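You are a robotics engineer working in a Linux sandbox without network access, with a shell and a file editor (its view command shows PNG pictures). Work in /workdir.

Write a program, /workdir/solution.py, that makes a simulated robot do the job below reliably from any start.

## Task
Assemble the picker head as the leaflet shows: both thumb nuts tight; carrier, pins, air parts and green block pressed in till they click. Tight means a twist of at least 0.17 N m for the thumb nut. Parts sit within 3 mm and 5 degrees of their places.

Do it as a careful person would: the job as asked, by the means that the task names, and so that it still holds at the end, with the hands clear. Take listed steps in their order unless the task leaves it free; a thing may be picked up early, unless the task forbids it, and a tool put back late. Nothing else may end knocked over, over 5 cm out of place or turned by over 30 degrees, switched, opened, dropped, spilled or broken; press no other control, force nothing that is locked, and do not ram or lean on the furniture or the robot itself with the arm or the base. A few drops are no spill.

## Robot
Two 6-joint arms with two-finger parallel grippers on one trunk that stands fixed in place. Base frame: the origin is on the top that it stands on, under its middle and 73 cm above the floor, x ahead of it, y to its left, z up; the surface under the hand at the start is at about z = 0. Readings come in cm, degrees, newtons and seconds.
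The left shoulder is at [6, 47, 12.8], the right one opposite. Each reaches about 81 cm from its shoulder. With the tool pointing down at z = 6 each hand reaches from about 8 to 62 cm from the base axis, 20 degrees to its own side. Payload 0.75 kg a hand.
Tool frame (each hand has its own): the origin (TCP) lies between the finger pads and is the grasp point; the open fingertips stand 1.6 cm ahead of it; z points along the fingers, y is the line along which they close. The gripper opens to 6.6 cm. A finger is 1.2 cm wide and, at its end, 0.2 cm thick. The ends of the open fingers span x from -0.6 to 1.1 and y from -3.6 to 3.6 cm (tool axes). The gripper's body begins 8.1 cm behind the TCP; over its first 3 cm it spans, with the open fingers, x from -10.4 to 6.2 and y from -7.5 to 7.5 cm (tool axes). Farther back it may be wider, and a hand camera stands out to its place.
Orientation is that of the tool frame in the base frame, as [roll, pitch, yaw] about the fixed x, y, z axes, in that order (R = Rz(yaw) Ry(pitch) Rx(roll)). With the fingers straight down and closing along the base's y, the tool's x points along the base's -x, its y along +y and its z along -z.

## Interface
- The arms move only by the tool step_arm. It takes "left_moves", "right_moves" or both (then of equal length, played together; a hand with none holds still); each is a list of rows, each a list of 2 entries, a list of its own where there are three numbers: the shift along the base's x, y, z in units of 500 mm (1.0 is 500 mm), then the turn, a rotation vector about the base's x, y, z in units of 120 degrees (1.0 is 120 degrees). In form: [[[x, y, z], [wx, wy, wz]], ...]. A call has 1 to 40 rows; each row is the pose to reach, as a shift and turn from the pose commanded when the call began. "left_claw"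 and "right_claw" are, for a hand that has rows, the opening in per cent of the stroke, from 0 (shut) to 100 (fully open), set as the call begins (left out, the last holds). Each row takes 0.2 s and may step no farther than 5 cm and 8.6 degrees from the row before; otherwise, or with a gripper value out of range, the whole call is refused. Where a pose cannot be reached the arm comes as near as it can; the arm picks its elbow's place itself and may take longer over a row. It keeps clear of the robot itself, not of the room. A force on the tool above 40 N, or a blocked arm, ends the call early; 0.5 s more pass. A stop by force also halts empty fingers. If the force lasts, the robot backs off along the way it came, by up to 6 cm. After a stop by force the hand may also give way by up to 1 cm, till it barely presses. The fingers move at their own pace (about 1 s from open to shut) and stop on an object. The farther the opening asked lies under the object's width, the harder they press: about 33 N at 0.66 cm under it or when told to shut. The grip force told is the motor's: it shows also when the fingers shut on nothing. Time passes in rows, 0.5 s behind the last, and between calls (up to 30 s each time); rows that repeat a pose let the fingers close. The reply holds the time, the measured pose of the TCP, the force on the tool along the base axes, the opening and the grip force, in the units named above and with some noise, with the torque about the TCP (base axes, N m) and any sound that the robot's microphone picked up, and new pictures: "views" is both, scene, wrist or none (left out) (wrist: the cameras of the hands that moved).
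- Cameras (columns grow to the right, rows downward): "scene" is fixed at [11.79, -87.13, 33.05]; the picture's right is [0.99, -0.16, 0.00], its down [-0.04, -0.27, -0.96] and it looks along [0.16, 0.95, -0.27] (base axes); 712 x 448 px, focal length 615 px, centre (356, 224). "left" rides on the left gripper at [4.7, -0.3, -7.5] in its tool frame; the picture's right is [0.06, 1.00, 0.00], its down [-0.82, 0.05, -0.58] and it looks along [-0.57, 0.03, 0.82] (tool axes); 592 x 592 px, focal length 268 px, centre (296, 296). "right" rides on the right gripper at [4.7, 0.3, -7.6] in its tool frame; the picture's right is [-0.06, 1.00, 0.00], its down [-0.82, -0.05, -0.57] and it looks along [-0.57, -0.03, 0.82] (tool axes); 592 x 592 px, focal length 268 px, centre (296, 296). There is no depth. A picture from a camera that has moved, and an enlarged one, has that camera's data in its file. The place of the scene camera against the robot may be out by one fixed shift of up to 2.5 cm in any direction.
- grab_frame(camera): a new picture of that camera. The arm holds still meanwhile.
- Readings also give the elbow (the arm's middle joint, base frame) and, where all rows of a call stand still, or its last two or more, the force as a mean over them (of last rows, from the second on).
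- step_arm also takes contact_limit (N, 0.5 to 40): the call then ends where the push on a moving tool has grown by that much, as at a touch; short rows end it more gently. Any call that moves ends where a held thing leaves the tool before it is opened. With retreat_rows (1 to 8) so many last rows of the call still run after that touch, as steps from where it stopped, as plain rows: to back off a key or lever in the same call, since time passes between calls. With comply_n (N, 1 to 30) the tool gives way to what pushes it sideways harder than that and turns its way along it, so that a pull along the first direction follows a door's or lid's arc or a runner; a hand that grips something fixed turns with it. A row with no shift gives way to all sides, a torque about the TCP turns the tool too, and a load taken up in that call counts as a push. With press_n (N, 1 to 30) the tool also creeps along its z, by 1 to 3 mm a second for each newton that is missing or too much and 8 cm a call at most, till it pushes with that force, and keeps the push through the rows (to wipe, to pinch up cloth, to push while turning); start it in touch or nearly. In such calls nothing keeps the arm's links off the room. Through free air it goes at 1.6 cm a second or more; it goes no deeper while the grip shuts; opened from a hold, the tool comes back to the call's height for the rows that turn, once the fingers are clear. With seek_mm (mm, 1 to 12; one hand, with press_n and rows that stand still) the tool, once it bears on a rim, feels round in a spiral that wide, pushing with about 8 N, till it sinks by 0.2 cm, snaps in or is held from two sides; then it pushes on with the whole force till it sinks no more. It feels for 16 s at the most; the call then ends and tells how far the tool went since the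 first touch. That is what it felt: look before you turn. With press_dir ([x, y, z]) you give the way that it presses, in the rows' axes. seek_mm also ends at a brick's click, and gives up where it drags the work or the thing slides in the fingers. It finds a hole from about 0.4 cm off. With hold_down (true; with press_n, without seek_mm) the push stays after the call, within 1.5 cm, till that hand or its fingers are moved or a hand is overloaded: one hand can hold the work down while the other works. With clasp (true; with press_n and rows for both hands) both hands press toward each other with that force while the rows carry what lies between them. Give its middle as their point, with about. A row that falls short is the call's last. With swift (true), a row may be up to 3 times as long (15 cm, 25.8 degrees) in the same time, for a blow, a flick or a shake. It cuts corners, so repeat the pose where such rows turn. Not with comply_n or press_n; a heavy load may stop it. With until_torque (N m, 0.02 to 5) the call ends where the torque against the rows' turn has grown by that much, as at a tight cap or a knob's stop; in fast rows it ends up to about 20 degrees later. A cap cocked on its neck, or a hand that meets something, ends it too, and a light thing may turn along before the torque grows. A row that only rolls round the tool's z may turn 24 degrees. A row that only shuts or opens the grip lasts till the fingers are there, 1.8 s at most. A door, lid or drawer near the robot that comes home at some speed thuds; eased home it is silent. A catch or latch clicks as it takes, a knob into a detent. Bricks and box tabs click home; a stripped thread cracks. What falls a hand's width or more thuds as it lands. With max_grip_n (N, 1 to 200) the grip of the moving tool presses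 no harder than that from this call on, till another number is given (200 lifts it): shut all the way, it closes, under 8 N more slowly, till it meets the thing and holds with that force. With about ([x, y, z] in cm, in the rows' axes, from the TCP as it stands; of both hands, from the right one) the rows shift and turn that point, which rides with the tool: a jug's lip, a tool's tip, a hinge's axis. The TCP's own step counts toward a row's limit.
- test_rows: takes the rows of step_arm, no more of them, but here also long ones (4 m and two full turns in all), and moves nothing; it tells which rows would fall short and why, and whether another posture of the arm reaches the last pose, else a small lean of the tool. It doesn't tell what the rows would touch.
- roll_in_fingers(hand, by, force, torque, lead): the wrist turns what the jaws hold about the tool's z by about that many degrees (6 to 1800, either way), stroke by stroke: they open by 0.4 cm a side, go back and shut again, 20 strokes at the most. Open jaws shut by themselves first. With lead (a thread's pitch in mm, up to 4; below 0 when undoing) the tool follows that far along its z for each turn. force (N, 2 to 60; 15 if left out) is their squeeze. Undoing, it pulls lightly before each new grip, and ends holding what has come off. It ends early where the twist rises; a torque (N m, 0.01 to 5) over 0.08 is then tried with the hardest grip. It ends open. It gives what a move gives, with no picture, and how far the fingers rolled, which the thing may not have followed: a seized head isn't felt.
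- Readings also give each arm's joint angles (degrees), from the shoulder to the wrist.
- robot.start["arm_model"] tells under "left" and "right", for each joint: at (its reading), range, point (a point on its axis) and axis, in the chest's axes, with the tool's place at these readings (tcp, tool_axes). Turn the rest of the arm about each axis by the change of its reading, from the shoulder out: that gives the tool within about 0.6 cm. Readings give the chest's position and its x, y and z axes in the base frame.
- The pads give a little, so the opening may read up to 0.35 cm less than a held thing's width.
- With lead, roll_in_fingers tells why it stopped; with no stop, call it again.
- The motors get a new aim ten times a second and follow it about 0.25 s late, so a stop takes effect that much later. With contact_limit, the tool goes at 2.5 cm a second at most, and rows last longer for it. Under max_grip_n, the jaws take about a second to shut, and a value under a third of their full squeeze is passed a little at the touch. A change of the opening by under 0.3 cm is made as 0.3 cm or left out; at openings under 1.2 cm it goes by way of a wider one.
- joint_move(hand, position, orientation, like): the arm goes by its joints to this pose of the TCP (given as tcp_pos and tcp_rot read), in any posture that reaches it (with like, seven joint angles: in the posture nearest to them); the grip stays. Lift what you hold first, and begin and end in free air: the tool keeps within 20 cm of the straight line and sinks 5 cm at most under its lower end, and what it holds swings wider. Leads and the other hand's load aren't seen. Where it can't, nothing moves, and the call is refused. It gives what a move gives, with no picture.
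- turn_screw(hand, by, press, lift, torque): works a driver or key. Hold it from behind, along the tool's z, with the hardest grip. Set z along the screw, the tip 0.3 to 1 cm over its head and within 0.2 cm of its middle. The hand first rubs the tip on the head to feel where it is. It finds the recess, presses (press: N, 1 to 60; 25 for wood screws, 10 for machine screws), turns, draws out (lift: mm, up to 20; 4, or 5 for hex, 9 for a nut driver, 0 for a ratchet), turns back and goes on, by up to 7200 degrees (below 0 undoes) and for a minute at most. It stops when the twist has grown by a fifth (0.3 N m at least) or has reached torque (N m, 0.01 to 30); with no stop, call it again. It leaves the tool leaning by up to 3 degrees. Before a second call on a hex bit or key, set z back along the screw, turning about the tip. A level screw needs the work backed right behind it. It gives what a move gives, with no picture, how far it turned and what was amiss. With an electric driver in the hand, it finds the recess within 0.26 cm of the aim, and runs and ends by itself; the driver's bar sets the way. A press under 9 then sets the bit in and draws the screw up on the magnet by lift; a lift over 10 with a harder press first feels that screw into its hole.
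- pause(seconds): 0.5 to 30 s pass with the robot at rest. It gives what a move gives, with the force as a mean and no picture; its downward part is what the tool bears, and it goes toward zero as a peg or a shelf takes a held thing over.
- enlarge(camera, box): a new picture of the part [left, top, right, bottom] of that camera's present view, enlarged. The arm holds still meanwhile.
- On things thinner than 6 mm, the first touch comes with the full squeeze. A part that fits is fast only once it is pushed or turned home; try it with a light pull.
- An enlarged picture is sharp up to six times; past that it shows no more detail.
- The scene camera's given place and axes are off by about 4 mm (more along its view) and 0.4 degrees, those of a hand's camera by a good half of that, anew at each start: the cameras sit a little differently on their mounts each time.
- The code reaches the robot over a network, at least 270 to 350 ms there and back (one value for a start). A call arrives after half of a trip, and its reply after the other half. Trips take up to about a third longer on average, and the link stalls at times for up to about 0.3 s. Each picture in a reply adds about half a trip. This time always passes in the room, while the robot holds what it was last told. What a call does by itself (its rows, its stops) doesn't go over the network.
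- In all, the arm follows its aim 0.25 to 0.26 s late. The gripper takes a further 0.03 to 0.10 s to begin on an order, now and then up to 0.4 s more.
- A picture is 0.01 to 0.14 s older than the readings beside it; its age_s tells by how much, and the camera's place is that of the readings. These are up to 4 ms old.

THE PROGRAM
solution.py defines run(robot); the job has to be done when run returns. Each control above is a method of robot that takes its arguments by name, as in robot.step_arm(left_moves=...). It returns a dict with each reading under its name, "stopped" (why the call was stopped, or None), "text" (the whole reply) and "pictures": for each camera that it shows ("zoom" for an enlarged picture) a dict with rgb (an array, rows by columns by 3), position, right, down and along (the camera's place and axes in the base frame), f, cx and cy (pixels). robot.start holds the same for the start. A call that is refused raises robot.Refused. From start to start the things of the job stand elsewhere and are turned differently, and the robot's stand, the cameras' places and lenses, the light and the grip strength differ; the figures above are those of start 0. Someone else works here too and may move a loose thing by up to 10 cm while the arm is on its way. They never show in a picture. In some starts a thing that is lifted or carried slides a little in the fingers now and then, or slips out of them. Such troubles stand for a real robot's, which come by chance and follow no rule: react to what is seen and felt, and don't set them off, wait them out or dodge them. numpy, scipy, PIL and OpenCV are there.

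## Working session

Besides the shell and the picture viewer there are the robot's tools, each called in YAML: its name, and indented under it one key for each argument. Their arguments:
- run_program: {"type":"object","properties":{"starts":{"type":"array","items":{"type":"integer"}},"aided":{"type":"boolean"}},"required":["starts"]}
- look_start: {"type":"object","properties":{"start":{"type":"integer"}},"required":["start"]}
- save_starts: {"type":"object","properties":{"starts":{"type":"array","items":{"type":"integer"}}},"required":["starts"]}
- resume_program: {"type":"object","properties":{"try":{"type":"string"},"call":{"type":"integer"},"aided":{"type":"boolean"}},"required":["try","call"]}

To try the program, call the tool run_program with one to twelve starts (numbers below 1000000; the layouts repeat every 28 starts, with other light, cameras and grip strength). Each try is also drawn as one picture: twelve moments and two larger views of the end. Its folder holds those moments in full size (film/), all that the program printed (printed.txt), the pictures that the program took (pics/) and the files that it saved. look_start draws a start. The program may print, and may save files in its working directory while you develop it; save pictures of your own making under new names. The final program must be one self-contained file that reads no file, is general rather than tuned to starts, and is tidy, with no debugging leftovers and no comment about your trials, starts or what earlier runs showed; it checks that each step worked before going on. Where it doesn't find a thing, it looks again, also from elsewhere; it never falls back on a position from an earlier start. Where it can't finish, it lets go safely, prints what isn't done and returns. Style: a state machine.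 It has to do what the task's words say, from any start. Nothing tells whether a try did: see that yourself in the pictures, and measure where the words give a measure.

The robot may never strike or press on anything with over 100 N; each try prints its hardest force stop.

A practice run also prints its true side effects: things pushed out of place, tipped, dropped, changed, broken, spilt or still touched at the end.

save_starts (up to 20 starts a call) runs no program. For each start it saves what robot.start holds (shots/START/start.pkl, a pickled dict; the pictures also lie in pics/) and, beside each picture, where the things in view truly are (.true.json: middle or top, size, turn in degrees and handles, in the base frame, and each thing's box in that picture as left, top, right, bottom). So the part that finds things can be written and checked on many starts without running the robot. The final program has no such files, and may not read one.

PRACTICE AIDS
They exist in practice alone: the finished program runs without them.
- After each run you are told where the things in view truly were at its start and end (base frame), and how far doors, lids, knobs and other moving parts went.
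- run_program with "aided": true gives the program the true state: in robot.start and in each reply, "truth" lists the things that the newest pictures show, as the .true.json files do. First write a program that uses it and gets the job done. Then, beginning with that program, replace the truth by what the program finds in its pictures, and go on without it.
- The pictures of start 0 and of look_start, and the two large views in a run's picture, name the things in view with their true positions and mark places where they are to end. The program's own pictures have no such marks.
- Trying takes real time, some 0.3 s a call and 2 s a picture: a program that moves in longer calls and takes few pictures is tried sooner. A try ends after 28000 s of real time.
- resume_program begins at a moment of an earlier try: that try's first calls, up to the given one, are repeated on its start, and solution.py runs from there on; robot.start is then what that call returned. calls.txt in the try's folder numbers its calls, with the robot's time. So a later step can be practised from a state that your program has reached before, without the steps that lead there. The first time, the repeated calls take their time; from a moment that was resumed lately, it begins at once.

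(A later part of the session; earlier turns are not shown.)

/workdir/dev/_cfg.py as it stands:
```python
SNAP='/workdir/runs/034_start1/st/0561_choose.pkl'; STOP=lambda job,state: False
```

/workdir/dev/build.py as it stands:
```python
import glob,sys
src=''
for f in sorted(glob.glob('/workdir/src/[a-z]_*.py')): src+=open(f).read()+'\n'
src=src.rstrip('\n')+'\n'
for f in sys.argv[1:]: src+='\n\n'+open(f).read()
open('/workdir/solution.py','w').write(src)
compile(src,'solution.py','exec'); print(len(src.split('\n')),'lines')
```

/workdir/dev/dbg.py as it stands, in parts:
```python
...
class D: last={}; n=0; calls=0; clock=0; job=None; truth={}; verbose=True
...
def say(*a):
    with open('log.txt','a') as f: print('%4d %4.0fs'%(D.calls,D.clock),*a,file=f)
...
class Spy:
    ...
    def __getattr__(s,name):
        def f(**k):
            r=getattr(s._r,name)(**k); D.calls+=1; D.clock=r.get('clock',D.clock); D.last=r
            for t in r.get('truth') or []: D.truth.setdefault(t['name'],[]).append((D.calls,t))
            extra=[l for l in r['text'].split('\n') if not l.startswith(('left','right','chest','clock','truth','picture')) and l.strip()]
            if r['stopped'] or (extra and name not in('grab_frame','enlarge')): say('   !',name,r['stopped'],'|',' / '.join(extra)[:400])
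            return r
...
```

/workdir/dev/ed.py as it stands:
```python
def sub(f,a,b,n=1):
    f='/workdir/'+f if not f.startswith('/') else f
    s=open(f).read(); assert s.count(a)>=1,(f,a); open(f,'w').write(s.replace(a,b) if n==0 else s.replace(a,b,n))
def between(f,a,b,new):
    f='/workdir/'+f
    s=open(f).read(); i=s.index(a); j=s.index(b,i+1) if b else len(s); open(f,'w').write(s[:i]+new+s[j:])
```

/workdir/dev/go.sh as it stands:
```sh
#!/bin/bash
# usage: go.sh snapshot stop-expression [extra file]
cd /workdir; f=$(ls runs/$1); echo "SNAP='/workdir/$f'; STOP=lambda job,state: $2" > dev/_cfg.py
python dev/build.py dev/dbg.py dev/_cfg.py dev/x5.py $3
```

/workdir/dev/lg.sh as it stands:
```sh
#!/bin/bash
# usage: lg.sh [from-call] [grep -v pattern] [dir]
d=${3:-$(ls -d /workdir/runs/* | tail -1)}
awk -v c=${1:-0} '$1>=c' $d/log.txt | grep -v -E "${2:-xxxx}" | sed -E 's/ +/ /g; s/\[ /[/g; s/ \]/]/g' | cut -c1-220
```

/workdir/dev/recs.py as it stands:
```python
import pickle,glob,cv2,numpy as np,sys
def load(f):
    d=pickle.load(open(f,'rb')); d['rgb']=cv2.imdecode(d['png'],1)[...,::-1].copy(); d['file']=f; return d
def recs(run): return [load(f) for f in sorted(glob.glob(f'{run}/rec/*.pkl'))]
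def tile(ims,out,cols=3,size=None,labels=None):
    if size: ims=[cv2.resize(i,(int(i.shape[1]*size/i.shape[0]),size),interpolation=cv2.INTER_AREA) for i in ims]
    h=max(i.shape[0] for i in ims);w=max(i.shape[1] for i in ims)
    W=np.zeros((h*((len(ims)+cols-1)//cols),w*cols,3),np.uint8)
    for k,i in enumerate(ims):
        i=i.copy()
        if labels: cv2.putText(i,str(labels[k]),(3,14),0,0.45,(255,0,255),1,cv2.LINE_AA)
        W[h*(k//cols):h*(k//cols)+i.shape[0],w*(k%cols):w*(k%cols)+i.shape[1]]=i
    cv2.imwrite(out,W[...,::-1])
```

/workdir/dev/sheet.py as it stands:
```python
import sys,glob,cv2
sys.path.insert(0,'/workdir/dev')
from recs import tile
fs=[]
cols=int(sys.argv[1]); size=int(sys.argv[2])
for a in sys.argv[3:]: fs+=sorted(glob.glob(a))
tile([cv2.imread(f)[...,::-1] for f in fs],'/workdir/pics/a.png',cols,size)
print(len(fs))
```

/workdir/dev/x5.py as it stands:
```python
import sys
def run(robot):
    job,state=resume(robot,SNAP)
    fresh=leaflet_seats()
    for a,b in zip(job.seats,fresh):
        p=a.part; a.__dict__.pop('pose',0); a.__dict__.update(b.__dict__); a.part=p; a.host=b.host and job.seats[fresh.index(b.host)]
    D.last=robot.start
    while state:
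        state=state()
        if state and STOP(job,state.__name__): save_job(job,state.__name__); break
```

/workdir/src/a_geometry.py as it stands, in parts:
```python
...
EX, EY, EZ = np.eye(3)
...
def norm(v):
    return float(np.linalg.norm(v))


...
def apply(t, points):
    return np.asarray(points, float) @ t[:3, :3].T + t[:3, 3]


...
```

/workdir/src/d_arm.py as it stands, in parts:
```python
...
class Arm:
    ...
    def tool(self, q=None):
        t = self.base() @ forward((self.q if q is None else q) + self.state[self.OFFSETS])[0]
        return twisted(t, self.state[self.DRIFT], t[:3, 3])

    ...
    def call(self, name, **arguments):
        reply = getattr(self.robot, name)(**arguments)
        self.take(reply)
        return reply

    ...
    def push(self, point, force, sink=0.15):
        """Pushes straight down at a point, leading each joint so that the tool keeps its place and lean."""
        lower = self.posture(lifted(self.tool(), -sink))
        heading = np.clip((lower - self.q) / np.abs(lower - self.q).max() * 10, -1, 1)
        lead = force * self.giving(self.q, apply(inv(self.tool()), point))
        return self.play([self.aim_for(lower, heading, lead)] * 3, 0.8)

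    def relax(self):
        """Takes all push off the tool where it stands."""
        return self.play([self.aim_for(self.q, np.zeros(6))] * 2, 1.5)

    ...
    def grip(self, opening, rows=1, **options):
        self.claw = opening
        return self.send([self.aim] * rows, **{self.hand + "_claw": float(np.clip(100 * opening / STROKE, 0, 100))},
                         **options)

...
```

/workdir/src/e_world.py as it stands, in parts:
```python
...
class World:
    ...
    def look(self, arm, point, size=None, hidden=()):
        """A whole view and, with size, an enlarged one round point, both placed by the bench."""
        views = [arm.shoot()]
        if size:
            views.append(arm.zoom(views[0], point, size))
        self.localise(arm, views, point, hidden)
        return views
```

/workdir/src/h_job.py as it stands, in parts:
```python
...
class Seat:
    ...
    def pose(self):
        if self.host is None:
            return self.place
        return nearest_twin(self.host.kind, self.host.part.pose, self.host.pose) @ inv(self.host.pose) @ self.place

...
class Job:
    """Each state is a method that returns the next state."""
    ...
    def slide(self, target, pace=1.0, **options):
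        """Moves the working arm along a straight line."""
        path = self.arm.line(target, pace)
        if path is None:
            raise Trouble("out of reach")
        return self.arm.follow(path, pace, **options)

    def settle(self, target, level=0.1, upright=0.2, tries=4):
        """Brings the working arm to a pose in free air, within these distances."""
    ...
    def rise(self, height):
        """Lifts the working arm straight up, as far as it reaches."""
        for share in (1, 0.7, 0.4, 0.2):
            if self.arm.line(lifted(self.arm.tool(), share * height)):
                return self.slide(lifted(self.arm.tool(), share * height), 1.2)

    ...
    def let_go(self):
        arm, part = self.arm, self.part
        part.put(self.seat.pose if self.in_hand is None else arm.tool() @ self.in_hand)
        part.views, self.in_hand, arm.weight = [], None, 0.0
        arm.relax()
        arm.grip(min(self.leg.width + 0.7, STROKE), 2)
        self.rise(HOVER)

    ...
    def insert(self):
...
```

```bash
cd /workdir; ls runs/035_start1 runs/035_start1/film; ls runs/035_start1/dbg | head -50; cat start0/pics/000_scene.json; dev/lg.sh 631 "localise|slide|PLAN|leg|APPR" runs/035_start1 | head -90
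```

```text
runs/035_start1:
calls.txt
dbg
film
film.png
log.txt
pics
printed.txt
solution.py
st

runs/035_start1/film:
00_622s.png
01_691s.png
02_771s.png
03_812s.png
04_906s.png
05_1006s.png
06_1122s.png
07_1247s.png
08_1387s.png
09_1462s.png
10_1622s.png
11_1723s.png
0565_000_rec.jpg
0568_001_rec.jpg
0582_002_held.jpg
0586_003_held.jpg
0605_004_seated.jpg
0609_005_rec.jpg
0612_006_rec.jpg
0621_007_held.jpg
0625_008_held.jpg
0644_009_seated.jpg
0647_010_rec.jpg
0658_011_held.jpg
0661_012_held.jpg
0664_013_held.jpg
0684_014_seated.jpg
0687_015_rec.jpg
0690_016_rec.jpg
0701_017_held.jpg
0705_018_held.jpg
0709_019_held.jpg
0727_020_seated.jpg
{"position": [11.79, -87.13, 33.05], "right": [0.9863, -0.1649, 0.0], "down": [-0.045, -0.2694, -0.962], "along": [0.1586, 0.9488, -0.2731], "f": 615.4, "cx": 356.0, "cy": 224.0, "age_s": 0.038} 631 1554s PRESS pin
 632 1556s push (4,) miss [0.48 -0.13 0.3 0.4 -0.34 0.01] F [3.2 4.6 7.9] T [0.25 -0.25 -0.03] TRUE-est [-0.03 -0.07 -0.01] tilt 1 yaw -122.0
 633 1558s push (8,) miss [0.67 -0.13 0.19 0.64 -0.58 0.03] F [7. 9.7 16.9] T [-0.35 0.04 0.06] TRUE-est [-0.02 -0.06 -0.09] tilt 1 yaw -122.0
 634 1560s push (12,) miss [0.76 -0.2 0.08 0.85 -0.56 0.02] F [5.6 8. 20.6] T [-0.26 0.11 0.06] TRUE-est [-0.01 -0.09 0.02] tilt 1 yaw -121.0
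 635 1561s push (16,) miss [0.86 -0.22 0.01 0.99 -0.7 0.03] F [3.3 4.7 23.8] T [-0.3 0.12 0.08] TRUE-est [-0.01 -0.08 -0.01] tilt 0 yaw -121.0
 636 1563s push (20,) miss [0.95 -0.25 -0.25 1.15 -0.84 0.03] F [-0.9 -1.9 23.2] T [0.29 -0.21 -0.06] TRUE-est [-0.1 -0.15 0.15] tilt 1 yaw -120.0
 637 1565s push (24,) miss [1.03 -0.31 -0.5 1.18 -1.03 0.04] F [2.3 2.8 29.9] T [0.45 -0.1 -0.02] TRUE-est [-0.09 -0.19 0.3] tilt 1 yaw -118.0
 638 1566s ! step_arm stopped in row 4 (right hand): the force on the tool passed its limit at 40 N (the readings are from after the stop); the commanded pose is now the measured one | stops so far: 1, the hardest at 40 
 638 1566s push (28,) miss [1.08 -0.29 -0.35 1.36 -1.09 0.04] F [3. 4.1 36.6] T [0.3 -0.14 -0.04] TRUE-est [-0.03 -0.1 0.25] tilt 1 yaw -118.0
 639 1568s ! step_arm None | stops so far: 1, the hardest at 40 N
 639 1568s RELEASE pin
 640 1569s ! step_arm None | stops so far: 1, the hardest at 40 N
 641 1571s ! step_arm None | stops so far: 1, the hardest at 40 N
 641 1571s grip 1.80 -> 1.76 0.0
 642 1574s ! step_arm None | stops so far: 1, the hardest at 40 N
 642 1574s VERIFY pin
 644 1574s seated 0.19 miss [0.06 0.12 0.74 -2.68 1.52 -0.05] cpu 0.1
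 644 1574s verify TRUE-est [0.15 1.91 0.49] tilt 14 yaw 49.0
 644 1574s CHOOSE pin
 645 1580s ! step_arm None | stops so far: 1, the hardest at 40 N
 647 1580s recognise pin 0.75 [5.91 -23.38 4.11] z[-0.01 -0.01 1.] x[0.92 -0.39 0.] cpu 0.8
 647 1580s GRASP pin
 648 1583s ! step_arm None | stops so far: 1, the hardest at 40 N
 648 1583s grip 2.60 -> 2.57 0.0
 649 1585s ! step_arm None | stops so far: 1, the hardest at 40 N
 650 1587s ! step_arm None | stops so far: 1, the hardest at 40 N
 651 1589s ! step_arm None | stops so far: 1, the hardest at 40 N
 652 1591s ! step_arm None | stops so far: 1, the hardest at 40 N
 653 1593s ! step_arm None | stops so far: 1, the hardest at 40 N
 654 1594s ! step_arm None | stops so far: 1, the hardest at 40 N
 654 1594s grip 0.00 -> 0.97 32.5
 655 1597s ! step_arm None | stops so far: 1, the hardest at 40 N
 655 1597s CARRY pin
 656 1602s ! step_arm None | stops so far: 1, the hardest at 40 N
 658 1602s held 0.89 change [-0.04 -0. 0.39 -1.84 -1.08 -2.14] cpu 0.2
 658 1602s host [-0.02 0.1 0. -3.7 1.05 -1.08] [(array([0. , 0. , 12.2]), 11, 11.0)]
 658 1602s miss [0.07 0.04 3.39 1.12 -0.11 -0.01] TRUE-est [0.13 0.12 -0.28] tilt 4 yaw -113.0
 658 1602s ALIGN pin
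 659 1606s ! step_arm None | stops so far: 1, the hardest at 40 N
 661 1606s held 0.88 change [-0.07 -0. 0.15 1.54 1.09 2.8] cpu 0.2
 661 1606s host [-0.02 0.1 0. -3.7 1.05 -1.08] [(array([0. , 0. , 12.2]), 8, 11.0)]
 661 1606s miss [0.03 0.24 1.67 -0.9 0.58 -0.02] TRUE-est [0.07 0.02 -0.16] tilt 5 yaw -113.0
 662 1609s ! step_arm None | stops so far: 1, the hardest at 40 N
 664 1609s held 0.90 change [-0.03 -0. 0.06 1.34 0.43 2.11] cpu 0.2
 664 1609s host [-0.02 0.1 0. -3.7 1.05 -1.08] [(array([0. , 0.1, 12.1]), 5, 11.0)]
 664 1609s miss [0.04 -0.02 1.67 -0.55 0.17 -0.] TRUE-est [0.06 -0.02 -0.06] tilt 4 yaw -113.0
 664 1609s INSERT pin
 665 1613s ! step_arm None | stops so far: 1, the hardest at 40 N
 666 1615s ! step_arm None | stops so far: 1, the hardest at 40 N
 667 1617s ! step_arm None | stops so far: 1, the hardest at 40 N
 668 1618s ! step_arm None | stops so far: 1, the hardest at 40 N
 669 1620s ! step_arm None | stops so far: 1, the hardest at 40 N
 670 1622s ! step_arm None | stops so far: 1, the hardest at 40 N
 670 1622s PRESS pin
 671 1624s ! step_arm None | stops so far: 1, the hardest at 40 N
 671 1624s push (4,) miss [-0.06 0.08 1.07 0.72 -0.1 -0.01] F [-0.8 -0.9 -2.5] T [0.27 -0.17 -0.03] TRUE-est [-0.04 -0.02 -0.16] tilt 3 yaw -113.0
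 672 1626s ! step_arm None | stops so far: 1, the hardest at 40 N
 672 1626s push (8,) miss [-0.14 0.09 0.93 0.94 0.07 -0.02] F [6.2 15.2 8.4] T [-0.08 -0.06 0.] TRUE-est [0.04 -0.03 -0.12] tilt 3 yaw -113.0
 673 1627s ! step_arm None | stops so far: 1, the hardest at 40 N
 673 1627s push (12,) miss [-0.37 0.17 0.79 1.13 0.36 -0.04] F [6.5 17.9 14.2] T [-0.25 -0.03 -0.03] TRUE-est [-0.03 -0.01 -0.08] tilt 3 yaw -113.0
 674 1629s ! step_arm None | stops so far: 1, the hardest at 40 N
 674 1629s push (16,) miss [-0.58 0.13 0.7 1.45 0.69 -0.07] F [2.1 7.7 14.1] T [0.43 -0.33 -0.05] TRUE-est [-0.02 0.03 -0.09] tilt 1 yaw -112.0
 675 1631s ! step_arm None | stops so far: 1, the hardest at 40 N
 675 1631s push (20,) miss [-0.93 -0.02 0.32 1.44 1.21 -0.11] F [3.7 12.3 21.4] T [0.01 -0.14 0.04] TRUE-est [0.03 -0.02 -0.01] tilt 15 yaw -109.0
 676 1632s ! step_arm None | stops so far: 1, the hardest at 40 N
 676 1632s push (24,) miss [-1.25 -0.38 -0.71 0.25 2.09 -0.14] F [0.2 4.6 23.3] T [-0.32 -0.11 -0.04] TRUE-est [-0.05 -0.16 0.33] tilt 45 yaw -104.0
 677 1635s ! step_arm None | stops so far: 1, the hardest at 40 N
 677 1635s push (28,) miss [-1.55 -0.41 -0.97 0.03 2.81 -0.18] F [0.5 2.8 30.5] T [0.03 -0.39 -0.1] TRUE-est [-0.04 -0.23 0.29] tilt 46 yaw -105.0
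 678 1636s ! step_arm stopped in row 3 (right hand): the force on the tool passed its limit at 40 N (the readings are from after the stop); the commanded pose is now the measured one | stops so far: 2, the hardest at 40 
 678 1636s push (32,) miss [-1.57 -0.45 -0.95 0.21 3.04 -0.2] F [1.7 1.7 5.7] T [-0.3 0.13 -0.03] TRUE-est [-0.13 -0.18 0.26] tilt 47 yaw -105.0
 679 1638s ! step_arm None | stops so far: 2, the hardest at 40 N
 679 1638s RELEASE pin
 680 1639s ! step_arm None | stops so far: 2, the hardest at 40 N
 681 1640s ! step_arm None | stops so far: 2, the hardest at 40 N
 681 1640s grip 1.80 -> 1.76 0.1
 682 1643s ! step_arm None | stops so far: 2, the hardest at 40 N
 682 1643s VERIFY pin
 684 1643s seated 0.18 miss [-0.04 0.01 0.19 -0.32 -1.64 0.11] cpu 0.1
 684 1643s verify TRUE-est [1.6 0.06 0.71] tilt 16 yaw 44.0
 684 1643s CHOOSE pin
 685 1649s ! step_arm None | stops so far: 2, the hardest at 40 N
 687 1649s recognise pin 0.85 [6.28 -26.02 3.24] z[0.04 -0. 1.] x[0.99 0.11 -0.04] cpu 0.4
 688 1655s ! step_arm None | stops so far: 2, the hardest at 40 N
 690 1655s recognise pin 0.84 [6. -26.02 3.61] z[0. 0. 1.] x[0.99 0.13 -0.] cpu 0.8
 690 1655s GRASP pin
 691 1658s ! step_arm None | stops so far: 2, the hardest at 40 N
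 691 1658s grip 2.60 -> 2.57 0.0
 692 1661s ! step_arm None | stops so far: 2, the hardest at 40 N
 693 1663s ! step_arm None | stops so far: 2, the hardest at 40 N
 694 1665s ! step_arm None | stops so far: 2, the hardest at 40 N
```

View /workdir/start0/pics/000_scene.png

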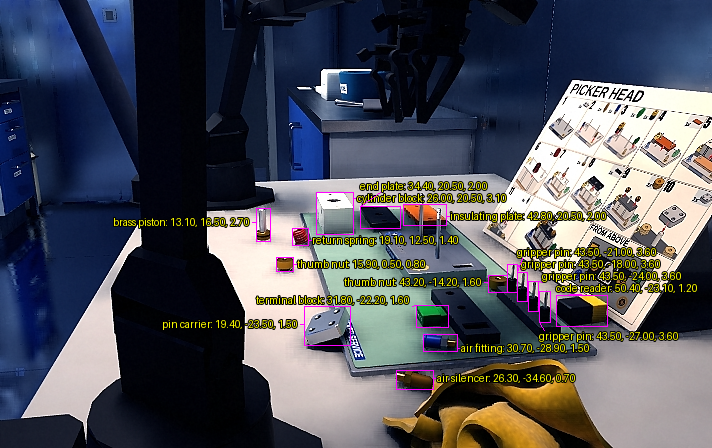

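```bash
cd /workdir; python dev/sheet.py 3 520 runs/034_start1/dbg/054[36]*.jpg runs/034_start1/dbg/0561*.jpg runs/035_start1/dbg/0586* runs/035_start1/dbg/0605* runs/035_start1/dbg/0625*
```

```text
6
```

View /workdir/pics/a.png

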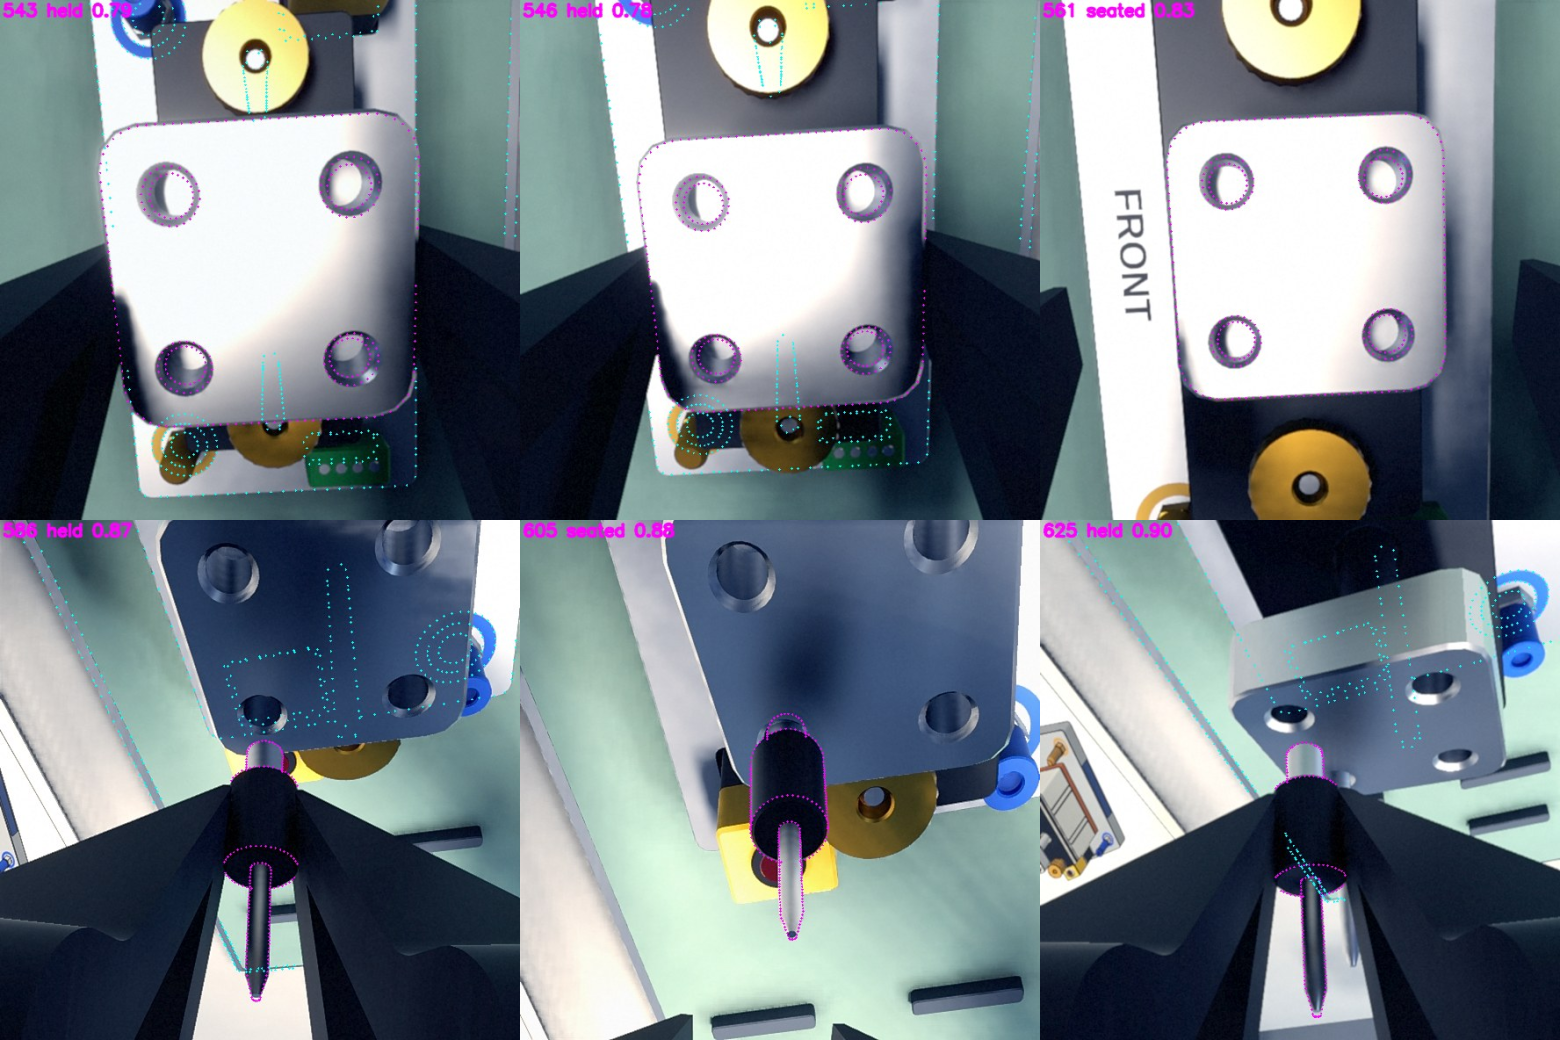

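```bash
cd /workdir; ls runs/034_start1/st; tail -5 runs/035_start1/printed.txt; sed -n 545,562p runs/034_start1/calls.txt | cut -c1-160
python - <<'E'
import sys; sys.path.insert(0,'dev')
from ed import *
sub('dev/dbg.py',"'truth','picture'))","'truth','picture','stops so far'))")
E
cat >> dev/dbg.py <<'E'
def stack():
    return ' | '.join('%s %s t%s y%s'%(t['name'].split()[-1],np.array(t['centre'])-D.off,t['tilt'],t['yaw']) for t in D.last.get('truth') or [] if t['name'] in ('pin carrier','brass piston','thumb nut','end plate','gripper pin') and norm((np.array(t['centre'])-D.off)[:2])<7)
E
cat > dev/x8.py <<'E'
def press(self):
    arm=self.arm
    say(stack())
    for force in list(range(4, 40, 4)):
        reply = arm.push(self.seat.pose[:3, 3], force)
        say(stack())
        if reply["stopped"] or arm.force[2] > 31:
            break
    arm.relax(); say(stack())
    self.let_go(); say(stack())
    self.world.look(arm, self.seat.pose[:3,3], 8)
    for k in range(4):
        arm.call('pause',seconds=1.0); say(stack())
    arm.grip(0)
    tip=np.array([0.33,0,1.6])
    for xy in ((0,0),(0.0,1.8),(1.8,0),(0,0)):
        r=arm.tool()[:3,:3]
        top=np.array([xy[0],xy[1],13.25])
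        self.settle(pose(top+EZ*1.0-r@tip,r),0.1,0.2)
        self.world.look(arm, self.seat.pose[:3,3], 8)
        self.settle(pose(top+EZ*0.5-r@tip,r),0.1,0.2)
        self.slide(pose(top-EZ*0.1-r@tip,r),0.4,free=False)
        self.in_hand=np.eye(4)
        for force in (4,10,16,22):
            arm.push(top,force); say('tip',apply(arm.tool(),tip),stack())
        self.in_hand=None
        arm.relax(); self.rise(1.5); say(stack())
        arm.call('pause',seconds=2.0); say(stack())
    return None
Job.press=press
E
dev/go.sh 034_start1/st/0549_press.pkl "False" dev/x8.py
```

```text
0313_choose.pkl
0316_grasp.pkl
0322_carry.pkl
0325_align.pkl
0329_insert.pkl
0332_screw.pkl
0422_verify.pkl
0424_choose.pkl
0430_grasp.pkl
0437_carry.pkl
0440_align.pkl
0443_insert.pkl
0447_screw.pkl
0524_verify.pkl
0526_choose.pkl
0533_grasp.pkl
0539_carry.pkl
0543_align.pkl
0546_insert.pkl
0549_press.pkl
0559_verify.pkl
0561_choose.pkl
545 1381.2 s grab_frame
546 1381.8 s enlarge
547 1384.3 s step_arm
548 1386.3 s step_arm
549 1388.3 s step_arm
550 1390.0 s step_arm
551 1391.7 s step_arm
552 1393.4 s step_arm
553 1395.0 s step_arm
554 1396.7 s step_arm
555 1398.5 s step_arm
556 1400.1 s step_arm
557 1401.4 s step_arm
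558 1402.9 s step_arm
559 1405.5 s step_arm
560 1405.9 s grab_frame
561 1406.5 s enlarge
2065 lines
```

resume_program:
  try: "034_start1"
  call: 549
  aided: true

```text
start 1: the program ran to its end; ended at 1527 s after 78 calls; force stops 1, the hardest at 40 N; side effects: none; picture: runs/036_start1/film.png
truly, at the start (base frame, cm): insulating plate middle [37.8, 30.5, 2.0], turned -90.0 degrees; cylinder block middle [21.0, 30.5, 3.1], turned -90.0 degrees; return spring middle [7.3, 3.4, 1.1], turned 7.0 degrees; brass piston middle [18.1, 7.3, 3.5], turned 90.0 degrees; end plate middle [29.4, 30.5, 2.0], turned -90.0 degrees; code reader middle [47.2, -19.6, 1.2], turned 3.0 degrees; thumb nut middle [13.1, 20.8, 0.8], turned 100.0 degrees; thumb nut middle [16.5, -13.6, 1.6], turned -24.0 degrees; pin carrier middle [25.4, -13.8, 2.0], turned -65.0 degrees; gripper pin middle [38.5, -8.0, 3.6], turned -90.0 degrees; gripper pin middle [38.5, -11.0, 3.6], turned -90.0 degrees; gripper pin middle [38.5, -14.0, 3.6], turned -90.0 degrees; gripper pin middle [38.5, -17.0, 3.6], turned -90.0 degrees; air fitting middle [22.1, -20.9, 1.5], turned 137.0 degrees; air silencer middle [18.4, -21.6, 1.5], turned -160.0 degrees; terminal block middle [14.3, -2.6, 1.1], turned 180.0 degrees
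truly, at the end (base frame, cm): insulating plate middle [32.5, 9.0, 3.0], turned -90.0 degrees; cylinder block middle [32.5, 9.0, 5.7], turned -90.0 degrees; brass piston middle [32.5, 9.1, 9.1], turned -20.0 degrees; end plate middle [32.4, 9.0, 8.4], turned -90.0 degrees; code reader middle [35.1, 17.1, 4.0], turned 90.0 degrees; thumb nut middle [32.5, 4.5, 9.6], turned 142.0 degrees; thumb nut middle [32.5, 13.5, 9.6], turned 29.0 degrees; pin carrier middle [32.5, 9.0, 12.1], turned -4.0 degrees; gripper pin middle [38.5, -8.0, 3.6], turned -90.0 degrees; gripper pin middle [38.5, -11.0, 3.6], turned -90.0 degrees; gripper pin middle [38.5, -14.0, 3.6], turned -90.0 degrees; gripper pin middle [38.5, -17.0, 3.6], turned -90.0 degrees; air fitting middle [28.9, 16.8, 3.5], turned 123.0 degrees; air silencer middle [28.9, 1.2, 3.5], turned 65.0 degrees; terminal block middle [35.1, 0.8, 3.3], turned -90.0 degrees; head flange middle [32.5, 9.0, 5.5], turned -90.0 degrees
```

```bash
cd /workdir; dev/lg.sh 549 "localise" | cut -c1-230
```

```text
 549 0s PRESS pin carrier
 549 0s piston [-0.1 0. 9.1] t1 y-19.0 | plate [0. 0. 8.4] t0 y-90.0 | nut [0. -4.5 9.6] t0 y142.0 | nut [0. 4.5 9.6] t0 y29.0 | carrier [-0.1 0. 12.9] t0 y0.0
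 550 1393s push (4,) miss [-0.12 -0.1 0.47 -0.01 0.13 -0.18] F [9. 16.4 4.2] T [-0.25 0.18 0.02] TRUE-est [0.02 0. 0.28] tilt 0 yaw 0.0
 550 1393s piston [-0.1 0. 9.1] t1 y-19.0 | plate [0. 0. 8.4] t0 y-90.0 | nut [0. -4.5 9.6] t0 y142.0 | nut [0. 4.5 9.6] t0 y29.0 | carrier [-0.1 -0.1 12.8] t0 y0.0
 551 1395s push (8,) miss [-0.25 -0.36 0.58 -0.12 0.13 -0.06] F [4.1 8.4 3.1] T [0.38 -0.2 -0.1] TRUE-est [-0.05 0.06 0.27] tilt 0 yaw 0.0
 551 1395s piston [-0.1 -0.1 9.2] t6 y-19.0 | plate [0. 0. 8.4] t0 y-90.0 | nut [0. -4.5 9.6] t0 y142.0 | nut [0. 4.5 9.6] t0 y29.0 | carrier [-0.3 -0.3 12.9] t0 y0.0
 552 1396s push (12,) miss [-0.21 -0.37 0.41 0.08 0.03 -0.16] F [7.9 16.6 7.2] T [0.44 -0.36 -0.09] TRUE-est [0.01 0.07 0.24] tilt 0 yaw 0.0
 552 1396s piston [-0.1 -0.1 9.2] t6 y-19.0 | plate [0. 0. 8.4] t0 y-90.0 | nut [0. -4.5 9.6] t0 y142.0 | nut [0. 4.5 9.6] t0 y29.0 | carrier [-0.2 -0.3 12.7] t0 y0.0
 553 1398s push (16,) miss [-0.21 -0.38 0.4 0.38 -0.07 -0.16] F [0.7 2.8 4.9] T [0.61 -0.19 -0.04] TRUE-est [0.01 -0.02 0.25] tilt 1 yaw 0.0
 553 1398s piston [-0.1 -0.1 9.2] t6 y-19.0 | plate [0. 0. 8.4] t0 y-90.0 | nut [0. -4.5 9.6] t0 y142.0 | nut [0. 4.5 9.6] t0 y29.0 | carrier [-0.2 -0.4 12.7] t1 y0.0
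 554 1400s push (20,) miss [-0.24 -0.4 0.21 0.68 -0.26 -0.17] F [6.2 13.2 13.3] T [0.66 -0.46 -0.18] TRUE-est [0.04 -0. 0.24] tilt 1 yaw 0.0
 554 1400s piston [-0.1 -0.1 9.2] t6 y-19.0 | plate [0. 0. 8.4] t0 y-90.0 | nut [0. -4.5 9.6] t0 y142.0 | nut [0. 4.5 9.6] t0 y29.0 | carrier [-0.2 -0.4 12.5] t1 y0.0
 555 1402s ! step_arm None | heard: snap
 555 1402s push (24,) miss [-0.24 -0.41 -0.21 0.78 -0.36 -0.05] F [11.2 21. 21.] T [0.02 0.04 0.06] TRUE-est [0.04 0.01 0.26] tilt 2 yaw 0.0
 555 1402s piston [-0.1 -0.1 9.2] t6 y-18.0 | plate [0. 0. 8.4] t0 y-90.0 | nut [0. -4.5 9.6] t0 y142.0 | nut [0. 4.5 9.6] t0 y29.0 | carrier [-0.2 -0.4 12.1] t2 y0.0
 556 1403s push (28,) miss [-0.24 -0.39 -0.26 1.18 -0.64 -0.01] F [5. 10. 23.4] T [0.54 -0.31 -0.06] TRUE-est [0.04 -0.01 0.31] tilt 4 yaw 0.0
 556 1403s piston [-0.1 -0.1 9.2] t6 y-18.0 | plate [0. 0. 8.4] t0 y-90.0 | nut [0. -4.5 9.6] t0 y142.0 | nut [0. 4.5 9.6] t0 y29.0 | carrier [-0.2 -0.4 12.1] t4 y0.0
 557 1405s ! step_arm stopped in row 4 (right hand): the force on the tool passed its limit at 40 N (the readings are from after the stop); the commanded pose is now the measured one | stopped in row 4 (right hand): the 
 557 1405s push (32,) miss [-0.18 -0.42 -0.24 1.28 -0.82 0.03] F [11.5 21.4 35.7] T [0.37 -0.1 -0.06] TRUE-est [-0.02 0.02 0.29] tilt 5 yaw 1.0
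 557 1405s piston [-0.1 -0.1 9.2] t5 y-18.0 | plate [0. 0. 8.4] t0 y-90.0 | nut [0. -4.5 9.6] t0 y142.0 | nut [0. 4.5 9.6] t0 y29.0 | carrier [-0.2 -0.4 12.1] t5 y1.0
 558 1406s piston [-0.1 -0.1 9.2] t5 y-18.0 | plate [0. 0. 8.4] t0 y-90.0 | nut [0. -4.5 9.6] t0 y142.0 | nut [0. 4.5 9.6] t0 y29.0 | carrier [-0.2 -0.3 12.2] t5 y1.0
 560 1409s grip 5.10 -> 5.05 0.0
 561 1412s slide [-0.21 -1.05 18.72] err [0.05 0.2 1.9 1.66 -0.71 0.17] F [-7. -13. -8.] TRUE-est [0.14 0.4 0.24] tilt 1 yaw 1.0
 561 1412s piston [0. 0.1 9.1] t0 y-18.0 | plate [0. 0. 8.4] t0 y-90.0 | nut [0. -4.5 9.6] t0 y142.0 | nut [0. 4.5 9.6] t0 y29.0 | carrier [0. 0. 12.1] t1 y1.0
 564 1415s piston [0. 0.1 9.1] t0 y-18.0 | plate [0. 0. 8.4] t0 y-90.0 | nut [0. -4.5 9.6] t0 y142.0 | nut [0. 4.5 9.6] t0 y29.0 | carrier [0. 0. 12.1] t1 y1.0
 565 1417s piston [0. 0.1 9.1] t0 y-18.0 | plate [0. 0. 8.4] t0 y-90.0 | nut [0. -4.5 9.6] t0 y142.0 | nut [0. 4.5 9.6] t0 y29.0 | carrier [0. 0. 12.1] t1 y1.0
 566 1418s piston [0. 0.1 9.1] t0 y-18.0 | plate [0. 0. 8.4] t0 y-90.0 | nut [0. -4.5 9.6] t0 y142.0 | nut [0. 4.5 9.6] t0 y29.0 | carrier [0. 0. 12.1] t1 y1.0
 567 1420s piston [0. 0.1 9.1] t0 y-18.0 | plate [0. 0. 8.4] t0 y-90.0 | nut [0. -4.5 9.6] t0 y142.0 | nut [0. 4.5 9.6] t0 y29.0 | carrier [0. 0. 12.1] t1 y1.0
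 568 1422s grip 0.00 -> 0.00 26.2
 569 1425s slide [-0.07 -0.9 15.61] err [-0. -0.02 0.39 0.72 -0.29 0.03] F [-7. -12. -6.] TRUE-est [0.14 0.4 0.24] tilt 1 yaw 1.0
 570 1427s slide [-0.07 -0.9 15.61] err [-0.11 0.03 0.44 0.32 -0.03 0.01] F [-7. -13. -6.] TRUE-est [0.14 0.4 0.24] tilt 1 yaw 1.0
 571 1429s slide [-0.07 -0.9 15.61] err [-0.01 -0.05 -0.24 0.12 0.23 -0.34] F [-5. -6. -4.] TRUE-est [0.14 0.4 0.24] tilt 1 yaw 1.0
 572 1430s slide [-0.07 -0.9 15.61] err [0.01 -0.02 0.07 0.13 -0.13 -0.31] F [9. 14. 4.] TRUE-est [0.14 0.4 0.24] tilt 1 yaw 1.0
 575 1433s slide [-0.07 -0.9 15.11] err [-0.09 -0.08 -0.02 -0.19 0.18 0.15] F [2. 4. 1.] TRUE-est [0.14 0.4 0.24] tilt 1 yaw 1.0
 576 1435s slide [-0.07 -0.9 15.11] err [0.03 0.14 0.38 0.32 -0.09 0.12] F [-8. -13. -6.] TRUE-est [0.14 0.4 0.24] tilt 1 yaw 1.0
 577 1437s slide [-0.07 -0.9 15.11] err [-0.06 0.06 -0.03 0.01 -0.01 0.08] F [2. 1. 0.] TRUE-est [0.14 0.4 0.24] tilt 1 yaw 1.0
 578 1439s slide [-0.07 -0.9 14.51] err [-0.07 0.08 0.37 0.51 -0.2 -0.13] F [11. 21. 5.] TRUE-est [0.14 0.4 0.24] tilt 1 yaw 1.0
 579 1441s push (4,) miss [-0.06 -0.87 2.82 -157.26 -1.1 -4.72] F [1.3 2.5 2.4] T [0.27 -0.17 -0.01] TRUE-est [0.06 0.97 -2.77] tilt 1 yaw 1.0
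 579 1441s tip [0.02 0.05 13.52] piston [0. 0.1 9.1] t0 y-18.0 | plate [0. 0. 8.4] t0 y-90.0 | nut [0. -4.5 9.6] t0 y142.0 | nut [0. 4.5 9.6] t0 y29.0 | carrier [0. 0.1 12.1] t1 y1.0
 580 1442s push (10,) miss [-0.07 -0.89 2.79 -156.97 -0.98 -4.74] F [5.3 9.7 12.4] T [-0.25 0.04 0.02] TRUE-est [0.07 0.89 -2.74] tilt 1 yaw 1.0
 580 1442s tip [0.01 0.04 13.49] piston [0. 0.1 9.1] t0 y-18.0 | plate [0. 0. 8.4] t0 y-90.0 | nut [0. -4.5 9.6] t0 y142.0 | nut [0. 4.5 9.6] t0 y29.0 | carrier [0. 0. 12.1] t1 y1.0
 581 1444s push (16,) miss [-0.09 -0.98 2.73 -156.97 -0.87 -4.76] F [6.8 13.2 19.9] T [-0.29 0.01 0.01] TRUE-est [0.09 0.98 -2.78] tilt 3 yaw 1.0
 581 1444s tip [-0.01 -0.06 13.43] piston [0. 0. 9.1] t0 y-18.0 | plate [0. 0. 8.4] t0 y-90.0 | nut [0. -4.5 9.6] t0 y142.0 | nut [0. 4.5 9.6] t0 y29.0 | carrier [0. 0. 12.] t3 y1.0
 582 1446s push (22,) miss [-0.1 -1.12 2.7 -157.07 -0.74 -4.8] F [7.5 13.2 26.6] T [-0.19 0.12 0.05] TRUE-est [0.1 1.02 -2.65] tilt 7 yaw 1.0
 582 1446s tip [-0.02 -0.2 13.4] piston [0. 0. 9.1] t1 y-18.0 | plate [0. 0. 8.4] t0 y-90.0 | nut [0. -4.5 9.6] t0 y142.0 | nut [0. 4.5 9.6] t0 y29.0 | carrier [0. -0.1 12.1] t7 y1.0
 584 1450s slide [-0.01 -1.16 16.46] err [0.14 0.04 -0.43 -0.11 0.18 -0.23] F [-1. 0. -3.] TRUE-est [0.14 0.4 0.24] tilt 6 yaw 1.0
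 584 1450s piston [0. 0.1 9.1] t0 y-18.0 | plate [0. 0. 8.4] t0 y-90.0 | nut [0. -4.5 9.6] t0 y142.0 | nut [0. 4.5 9.6] t0 y29.0 | carrier [0. 0. 12.1] t6 y1.0
 585 1452s piston [0. 0.1 9.1] t0 y-18.0 | plate [0. 0. 8.4] t0 y-90.0 | nut [0. -4.5 9.6] t0 y142.0 | nut [0. 4.5 9.6] t0 y29.0 | carrier [0. 0. 12.1] t6 y1.0
 586 1455s slide [-0.09 0.87 15.59] err [-0.16 0.12 0.42 0.23 -0.12 -0.12] F [0. 2. 2.] TRUE-est [0.14 0.4 0.24] tilt 6 yaw 1.0
 587 1457s slide [-0.09 0.87 15.59] err [0.01 0.08 0.29 0.32 -0.12 -0.01] F [-9. -17. -7.] TRUE-est [0.14 0.4 0.24] tilt 6 yaw 1.0
 588 1459s slide [-0.09 0.87 15.59] err [-0.01 0.06 0.16 0.22 -0.03 -0.06] F [-4. -8. -3.] TRUE-est [0.14 0.4 0.24] tilt 6 yaw 1.0
 591 1462s slide [-0.09 0.87 15.09] err [-0.02 -0. -0.05 0.15 0.1 -0.02] F [8. 17. 6.] TRUE-est [0.14 0.4 0.24] tilt 5 yaw 1.0
 592 1463s slide [-0.09 0.87 14.49] err [-0.12 0.09 0.39 0.74 0.09 -0.06] F [11. 21. 10.] TRUE-est [0.04 0.4 0.14] tilt 1 yaw 1.0
 593 1465s push (4,) miss [-0.22 0.85 2.87 -156.15 -0.19 -4.76] F [6.8 13.4 3.6] T [0.18 -0.09 -0.01] TRUE-est [0.12 -0.95 -2.82] tilt 1 yaw 1.0
 593 1465s tip [-0.13 1.8 13.59] piston [-0.1 0. 9.1] t1 y-18.0 | plate [0. 0. 8.4] t0 y-90.0 | nut [0. -4.5 9.6] t0 y142.0 | nut [0. 4.5 9.6] t0 y29.0 | carrier [-0.1 -0.1 12.1] t1 y1.0
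 594 1467s push (10,) miss [-0.31 0.86 2.79 -156.07 -0.78 -4.49] F [9.9 18.9 11.4] T [-0.29 0.04 0.06] TRUE-est [0.21 -0.86 -2.84] tilt 2 yaw 1.0
 594 1467s tip [-0.23 1.81 13.51] piston [-0.1 0. 9.1] t1 y-18.0 | plate [0. 0. 8.4] t0 y-90.0 | nut [0. -4.5 9.6] t0 y142.0 | nut [0. 4.5 9.6] t0 y29.0 | carrier [-0.1 0. 12.] t2 y1.0
 595 1468s push (16,) miss [-0.36 0.83 2.77 -156.06 -1.14 -4.67] F [1.4 3.8 9.3] T [0.13 -0.17 -0.07] TRUE-est [0.26 -0.83 -2.72] tilt 3 yaw 1.0
 595 1468s tip [-0.28 1.78 13.49] piston [-0.1 0. 9.1] t1 y-18.0 | plate [0. 0. 8.4] t0 y-90.0 | nut [0. -4.5 9.6] t0 y142.0 | nut [0. 4.5 9.6] t0 y29.0 | carrier [-0.1 0. 12.1] t3 y1.0
 596 1470s push (22,) miss [-0.6 0.86 2.67 -155.86 -1.71 -4.53] F [2.7 7.6 15.9] T [0.43 -0.21 -0.01] TRUE-est [0.4 -0.86 -2.62] tilt 8 yaw 2.0
 596 1470s tip [-0.52 1.81 13.39] piston [-0.1 -0.1 9.1] t2 y-18.0 | plate [0. 0. 8.4] t0 y-90.0 | nut [0. -4.5 9.6] t0 y142.0 | nut [0. 4.5 9.6] t0 y29.0 | carrier [-0.2 0. 12.1] t8 y2.0
 598 1474s slide [-0.66 0.94 16.29] err [-0.01 -0.02 -0.19 -0.31 0.09 0.19] F [-7. -11. -6.] TRUE-est [0.04 0.5 0.24] tilt 8 yaw 3.0
 598 1474s piston [0. 0. 9.1] t0 y-17.0 | plate [-0.1 0. 8.4] t0 y-90.0 | nut [0. -4.5 9.6] t0 y142.0 | nut [0. 4.5 9.6] t0 y29.0 | carrier [-0.1 0.1 12.1] t8 y3.0
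 599 1477s piston [0. 0. 9.1] t0 y-17.0 | plate [-0.1 0. 8.4] t0 y-90.0 | nut [0. -4.5 9.6] t0 y142.0 | nut [0. 4.5 9.6] t0 y29.0 | carrier [-0.1 0.1 12.1] t8 y3.0
 600 1479s slide [1.73 -0.95 15.57] err [-0.05 0.09 0.27 0.48 -0.17 0.3] F [-0. -1. 1.] TRUE-est [0.04 0.5 0.24] tilt 8 yaw 3.0
 601 1482s slide [1.73 -0.95 15.57] err [-0.02 0.15 -0.06 -0.11 0.15 -0.17] F [9. 12. 2.] TRUE-est [0.04 0.5 0.24] tilt 8 yaw 3.0
 602 1484s slide [1.73 -0.95 15.57] err [0. 0.15 -0.41 -0.11 0.15 -0.14] F [2. 5. -0.] TRUE-est [0.04 0.5 0.24] tilt 8 yaw 3.0
 603 1486s slide [1.73 -0.95 15.57] err [-0.14 0.05 -0.34 -0.12 0.42 -0.11] F [-0. 1. -2.] TRUE-est [0.04 0.5 0.24] tilt 8 yaw 3.0
 606 1488s slide [1.73 -0.95 15.07] err [-0.01 0.01 0.03 0.29 -0.26 -0.02] F [-3. -4. -0.] TRUE-est [0.14 0.5 0.24] tilt 7 yaw 3.0
 607 1490s slide [1.73 -0.95 14.47] err [0.27 -0.08 0.25 0.39 -0.17 -0.25] F [6. 7. 9.] TRUE-est [0.14 0.4 0.24] tilt 7 yaw 3.0
 608 1492s push (4,) miss [2.1 -1.13 2.57 -155.57 -1.8 -5.13] F [11.2 16. 8.6] T [0.09 0.07 -0.05] TRUE-est [-2. 1.13 -2.52] tilt 9 yaw 3.0
 608 1492s tip [2.18 -0.17 13.31] piston [0. 0. 9.1] t0 y-17.0 | plate [-0.1 0. 8.4] t0 y-90.0 | nut [0. -4.5 9.6] t0 y142.0 | nut [0. 4.5 9.6] t0 y29.0 | carrier [0.1 0. 12.1] t9 y3.0
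 609 1494s push (10,) miss [2.3 -1.36 2.42 -155.75 -2.12 -5.58] F [7.8 9.8 11.5] T [-0.09 0.11 -0.01] TRUE-est [-2. 1.16 -2.37] tilt 13 yaw 3.0
 609 1494s tip [2.39 -0.41 13.15] piston [0. -0.1 9.1] t2 y-17.0 | plate [-0.1 0. 8.4] t0 y-90.0 | nut [0. -4.5 9.6] t0 y142.0 | nut [0. 4.5 9.6] t0 y29.0 | carrier [0.3 -0.2 12.1] t13 y3.0
 610 1496s push (16,) miss [2.41 -1.71 2.17 -156.34 -2.51 -5.78] F [1.6 2.1 13.1] T [0.37 -0.19 -0.1] TRUE-est [-2.01 1.31 -2.12] tilt 20 yaw 2.0
 610 1496s tip [2.5 -0.76 12.89] piston [0. -0.1 9.2] t5 y-18.0 | plate [-0.1 0. 8.4] t0 y-90.0 | nut [0. -4.5 9.6] t0 y142.0 | nut [0. 4.5 9.6] t0 y29.0 | carrier [0.4 -0.4 12.1] t20 y2.0
 611 1498s push (22,) miss [2.51 -1.96 1.89 -156.69 -3.07 -6.46] F [4.8 7.3 22.4] T [0.45 -0.23 -0.13] TRUE-est [-2.01 1.46 -1.84] tilt 26 yaw 1.0
 611 1498s tip [2.6 -1.02 12.6] piston [0.1 -0.1 9.2] t6 y-19.0 | plate [-0.1 0. 8.4] t0 y-90.0 | nut [0. -4.5 9.6] t0 y142.0 | nut [0. 4.5 9.6] t0 y29.0 | carrier [0.5 -0.5 12.1] t26 y1.0
 613 1502s slide [2.48 -1.99 15.64] err [-0.08 -0.03 -0.27 -0. -0. 0.] F [9. 14. 5.] TRUE-est [0.24 0.3 0.34] tilt 13 yaw -3.0
 613 1502s piston [-0.1 0.1 9.1] t0 y-20.0 | plate [-0.1 0. 8.4] t0 y-90.0 | nut [0. -4.5 9.6] t0 y142.0 | nut [0. 4.5 9.6] t0 y29.0 | carrier [0.1 -0.1 12.2] t13 y-3.0
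 614 1504s piston [-0.1 0.1 9.1] t0 y-20.0 | plate [-0.1 0. 8.4] t0 y-90.0 | nut [0. -4.5 9.6] t0 y142.0 | nut [0. 4.5 9.6] t0 y29.0 | carrier [0.1 -0.1 12.2] t13 y-3.0
 615 1507s slide [-0.1 -0.94 15.58] err [-0.03 -0.03 -0.43 -0.43 0.25 0.07] F [5. 8. 1.] TRUE-est [0.24 0.3 0.34] tilt 13 yaw -3.0
 616 1508s slide [-0.1 -0.94 15.58] err [0.05 0.05 0.1 0.08 0. 0.04] F [7. 12. 4.] TRUE-est [0.24 0.3 0.34] tilt 13 yaw -3.0
 619 1511s slide [-0.1 -0.94 15.08] err [-0.07 0.05 -0.01 -0.15 0.02 0.07] F [-1. -3. -3.] TRUE-est [0.24 0.3 0.34] tilt 13 yaw -3.0
 620 1513s slide [-0.1 -0.94 14.48] err [0.01 0.06 0.54 0.55 -0.04 0.08] F [10. 19. 6.] TRUE-est [0.34 0.4 0.34] tilt 12 yaw -3.0
 621 1515s push (4,) miss [-0.11 -0.86 2.96 -155.51 -3.2 -6.82] F [3.3 6.7 7.3] T [-0.29 0.06 0.05] TRUE-est [0.31 0.86 -2.81] tilt 11 yaw -3.0
 621 1515s tip [-0.01 0.1 13.69] piston [0. 0.1 9.1] t1 y-20.0 | plate [-0.1 0. 8.4] t0 y-90.0 | nut [0. -4.5 9.6] t0 y142.0 | nut [0. 4.5 9.6] t0 y29.0 | carrier [0.2 0. 12.2] t11 y-3.0
 622 1517s push (10,) miss [-0.31 -0.83 2.82 -155.55 -3.22 -6.18] F [4. 8.2 14.8] T [-0.21 0.02 0.05] TRUE-est [0.41 0.83 -2.77] tilt 8 yaw -4.0
 622 1517s tip [-0.22 0.14 13.55] piston [0. 0.1 9.1] t1 y-20.0 | plate [-0.1 0. 8.4] t0 y-90.0 | nut [0. -4.5 9.6] t0 y142.0 | nut [0. 4.5 9.6] t0 y29.0 | carrier [0.1 0. 12.1] t8 y-4.0
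 623 1518s push (16,) miss [-0.5 -0.96 2.72 -155.55 -3.15 -6.07] F [6. 11.8 22.] T [-0.29 0. 0.06] TRUE-est [0.5 0.86 -2.67] tilt 9 yaw -4.0
 623 1518s tip [-0.41 0. 13.45] piston [0. 0. 9.1] t0 y-20.0 | plate [-0.1 0. 8.4] t0 y-90.0 | nut [0. -4.5 9.6] t0 y142.0 | nut [0. 4.5 9.6] t0 y29.0 | carrier [0. -0.1 12.1] t9 y-4.0
 624 1520s push (22,) miss [-0.57 -0.96 2.68 -155.35 -3.43 -5.99] F [7.9 14.8 31.4] T [-0.28 0.01 0.08] TRUE-est [0.47 0.86 -2.63] tilt 9 yaw -4.0
 624 1520s tip [-0.49 0.01 13.41] piston [0. 0.1 9.1] t0 y-20.0 | plate [-0.1 0. 8.4] t0 y-90.0 | nut [0. -4.5 9.6] t0 y142.0 | nut [0. 4.5 9.6] t0 y29.0 | carrier [-0.1 -0.1 12.1] t9 y-4.0
 626 1524s slide [-0.56 -0.96 16.31] err [-0.04 -0.04 -0.06 -0.01 0.18 -0.03] F [1. 0. -0.] TRUE-est [0.14 0.4 0.24] tilt 8 yaw -4.0
 626 1524s piston [0. 0.1 9.1] t0 y-20.0 | plate [-0.1 0. 8.4] t0 y-90.0 | nut [0. -4.5 9.6] t0 y142.0 | nut [0. 4.5 9.6] t0 y29.0 | carrier [0. 0. 12.1] t8 y-4.0
 627 1527s piston [0. 0.1 9.1] t0 y-20.0 | plate [-0.1 0. 8.4] t0 y-90.0 | nut [0. -4.5 9.6] t0 y142.0 | nut [0. 4.5 9.6] t0 y29.0 | carrier [0. 0. 12.1] t8 y-4.0
```

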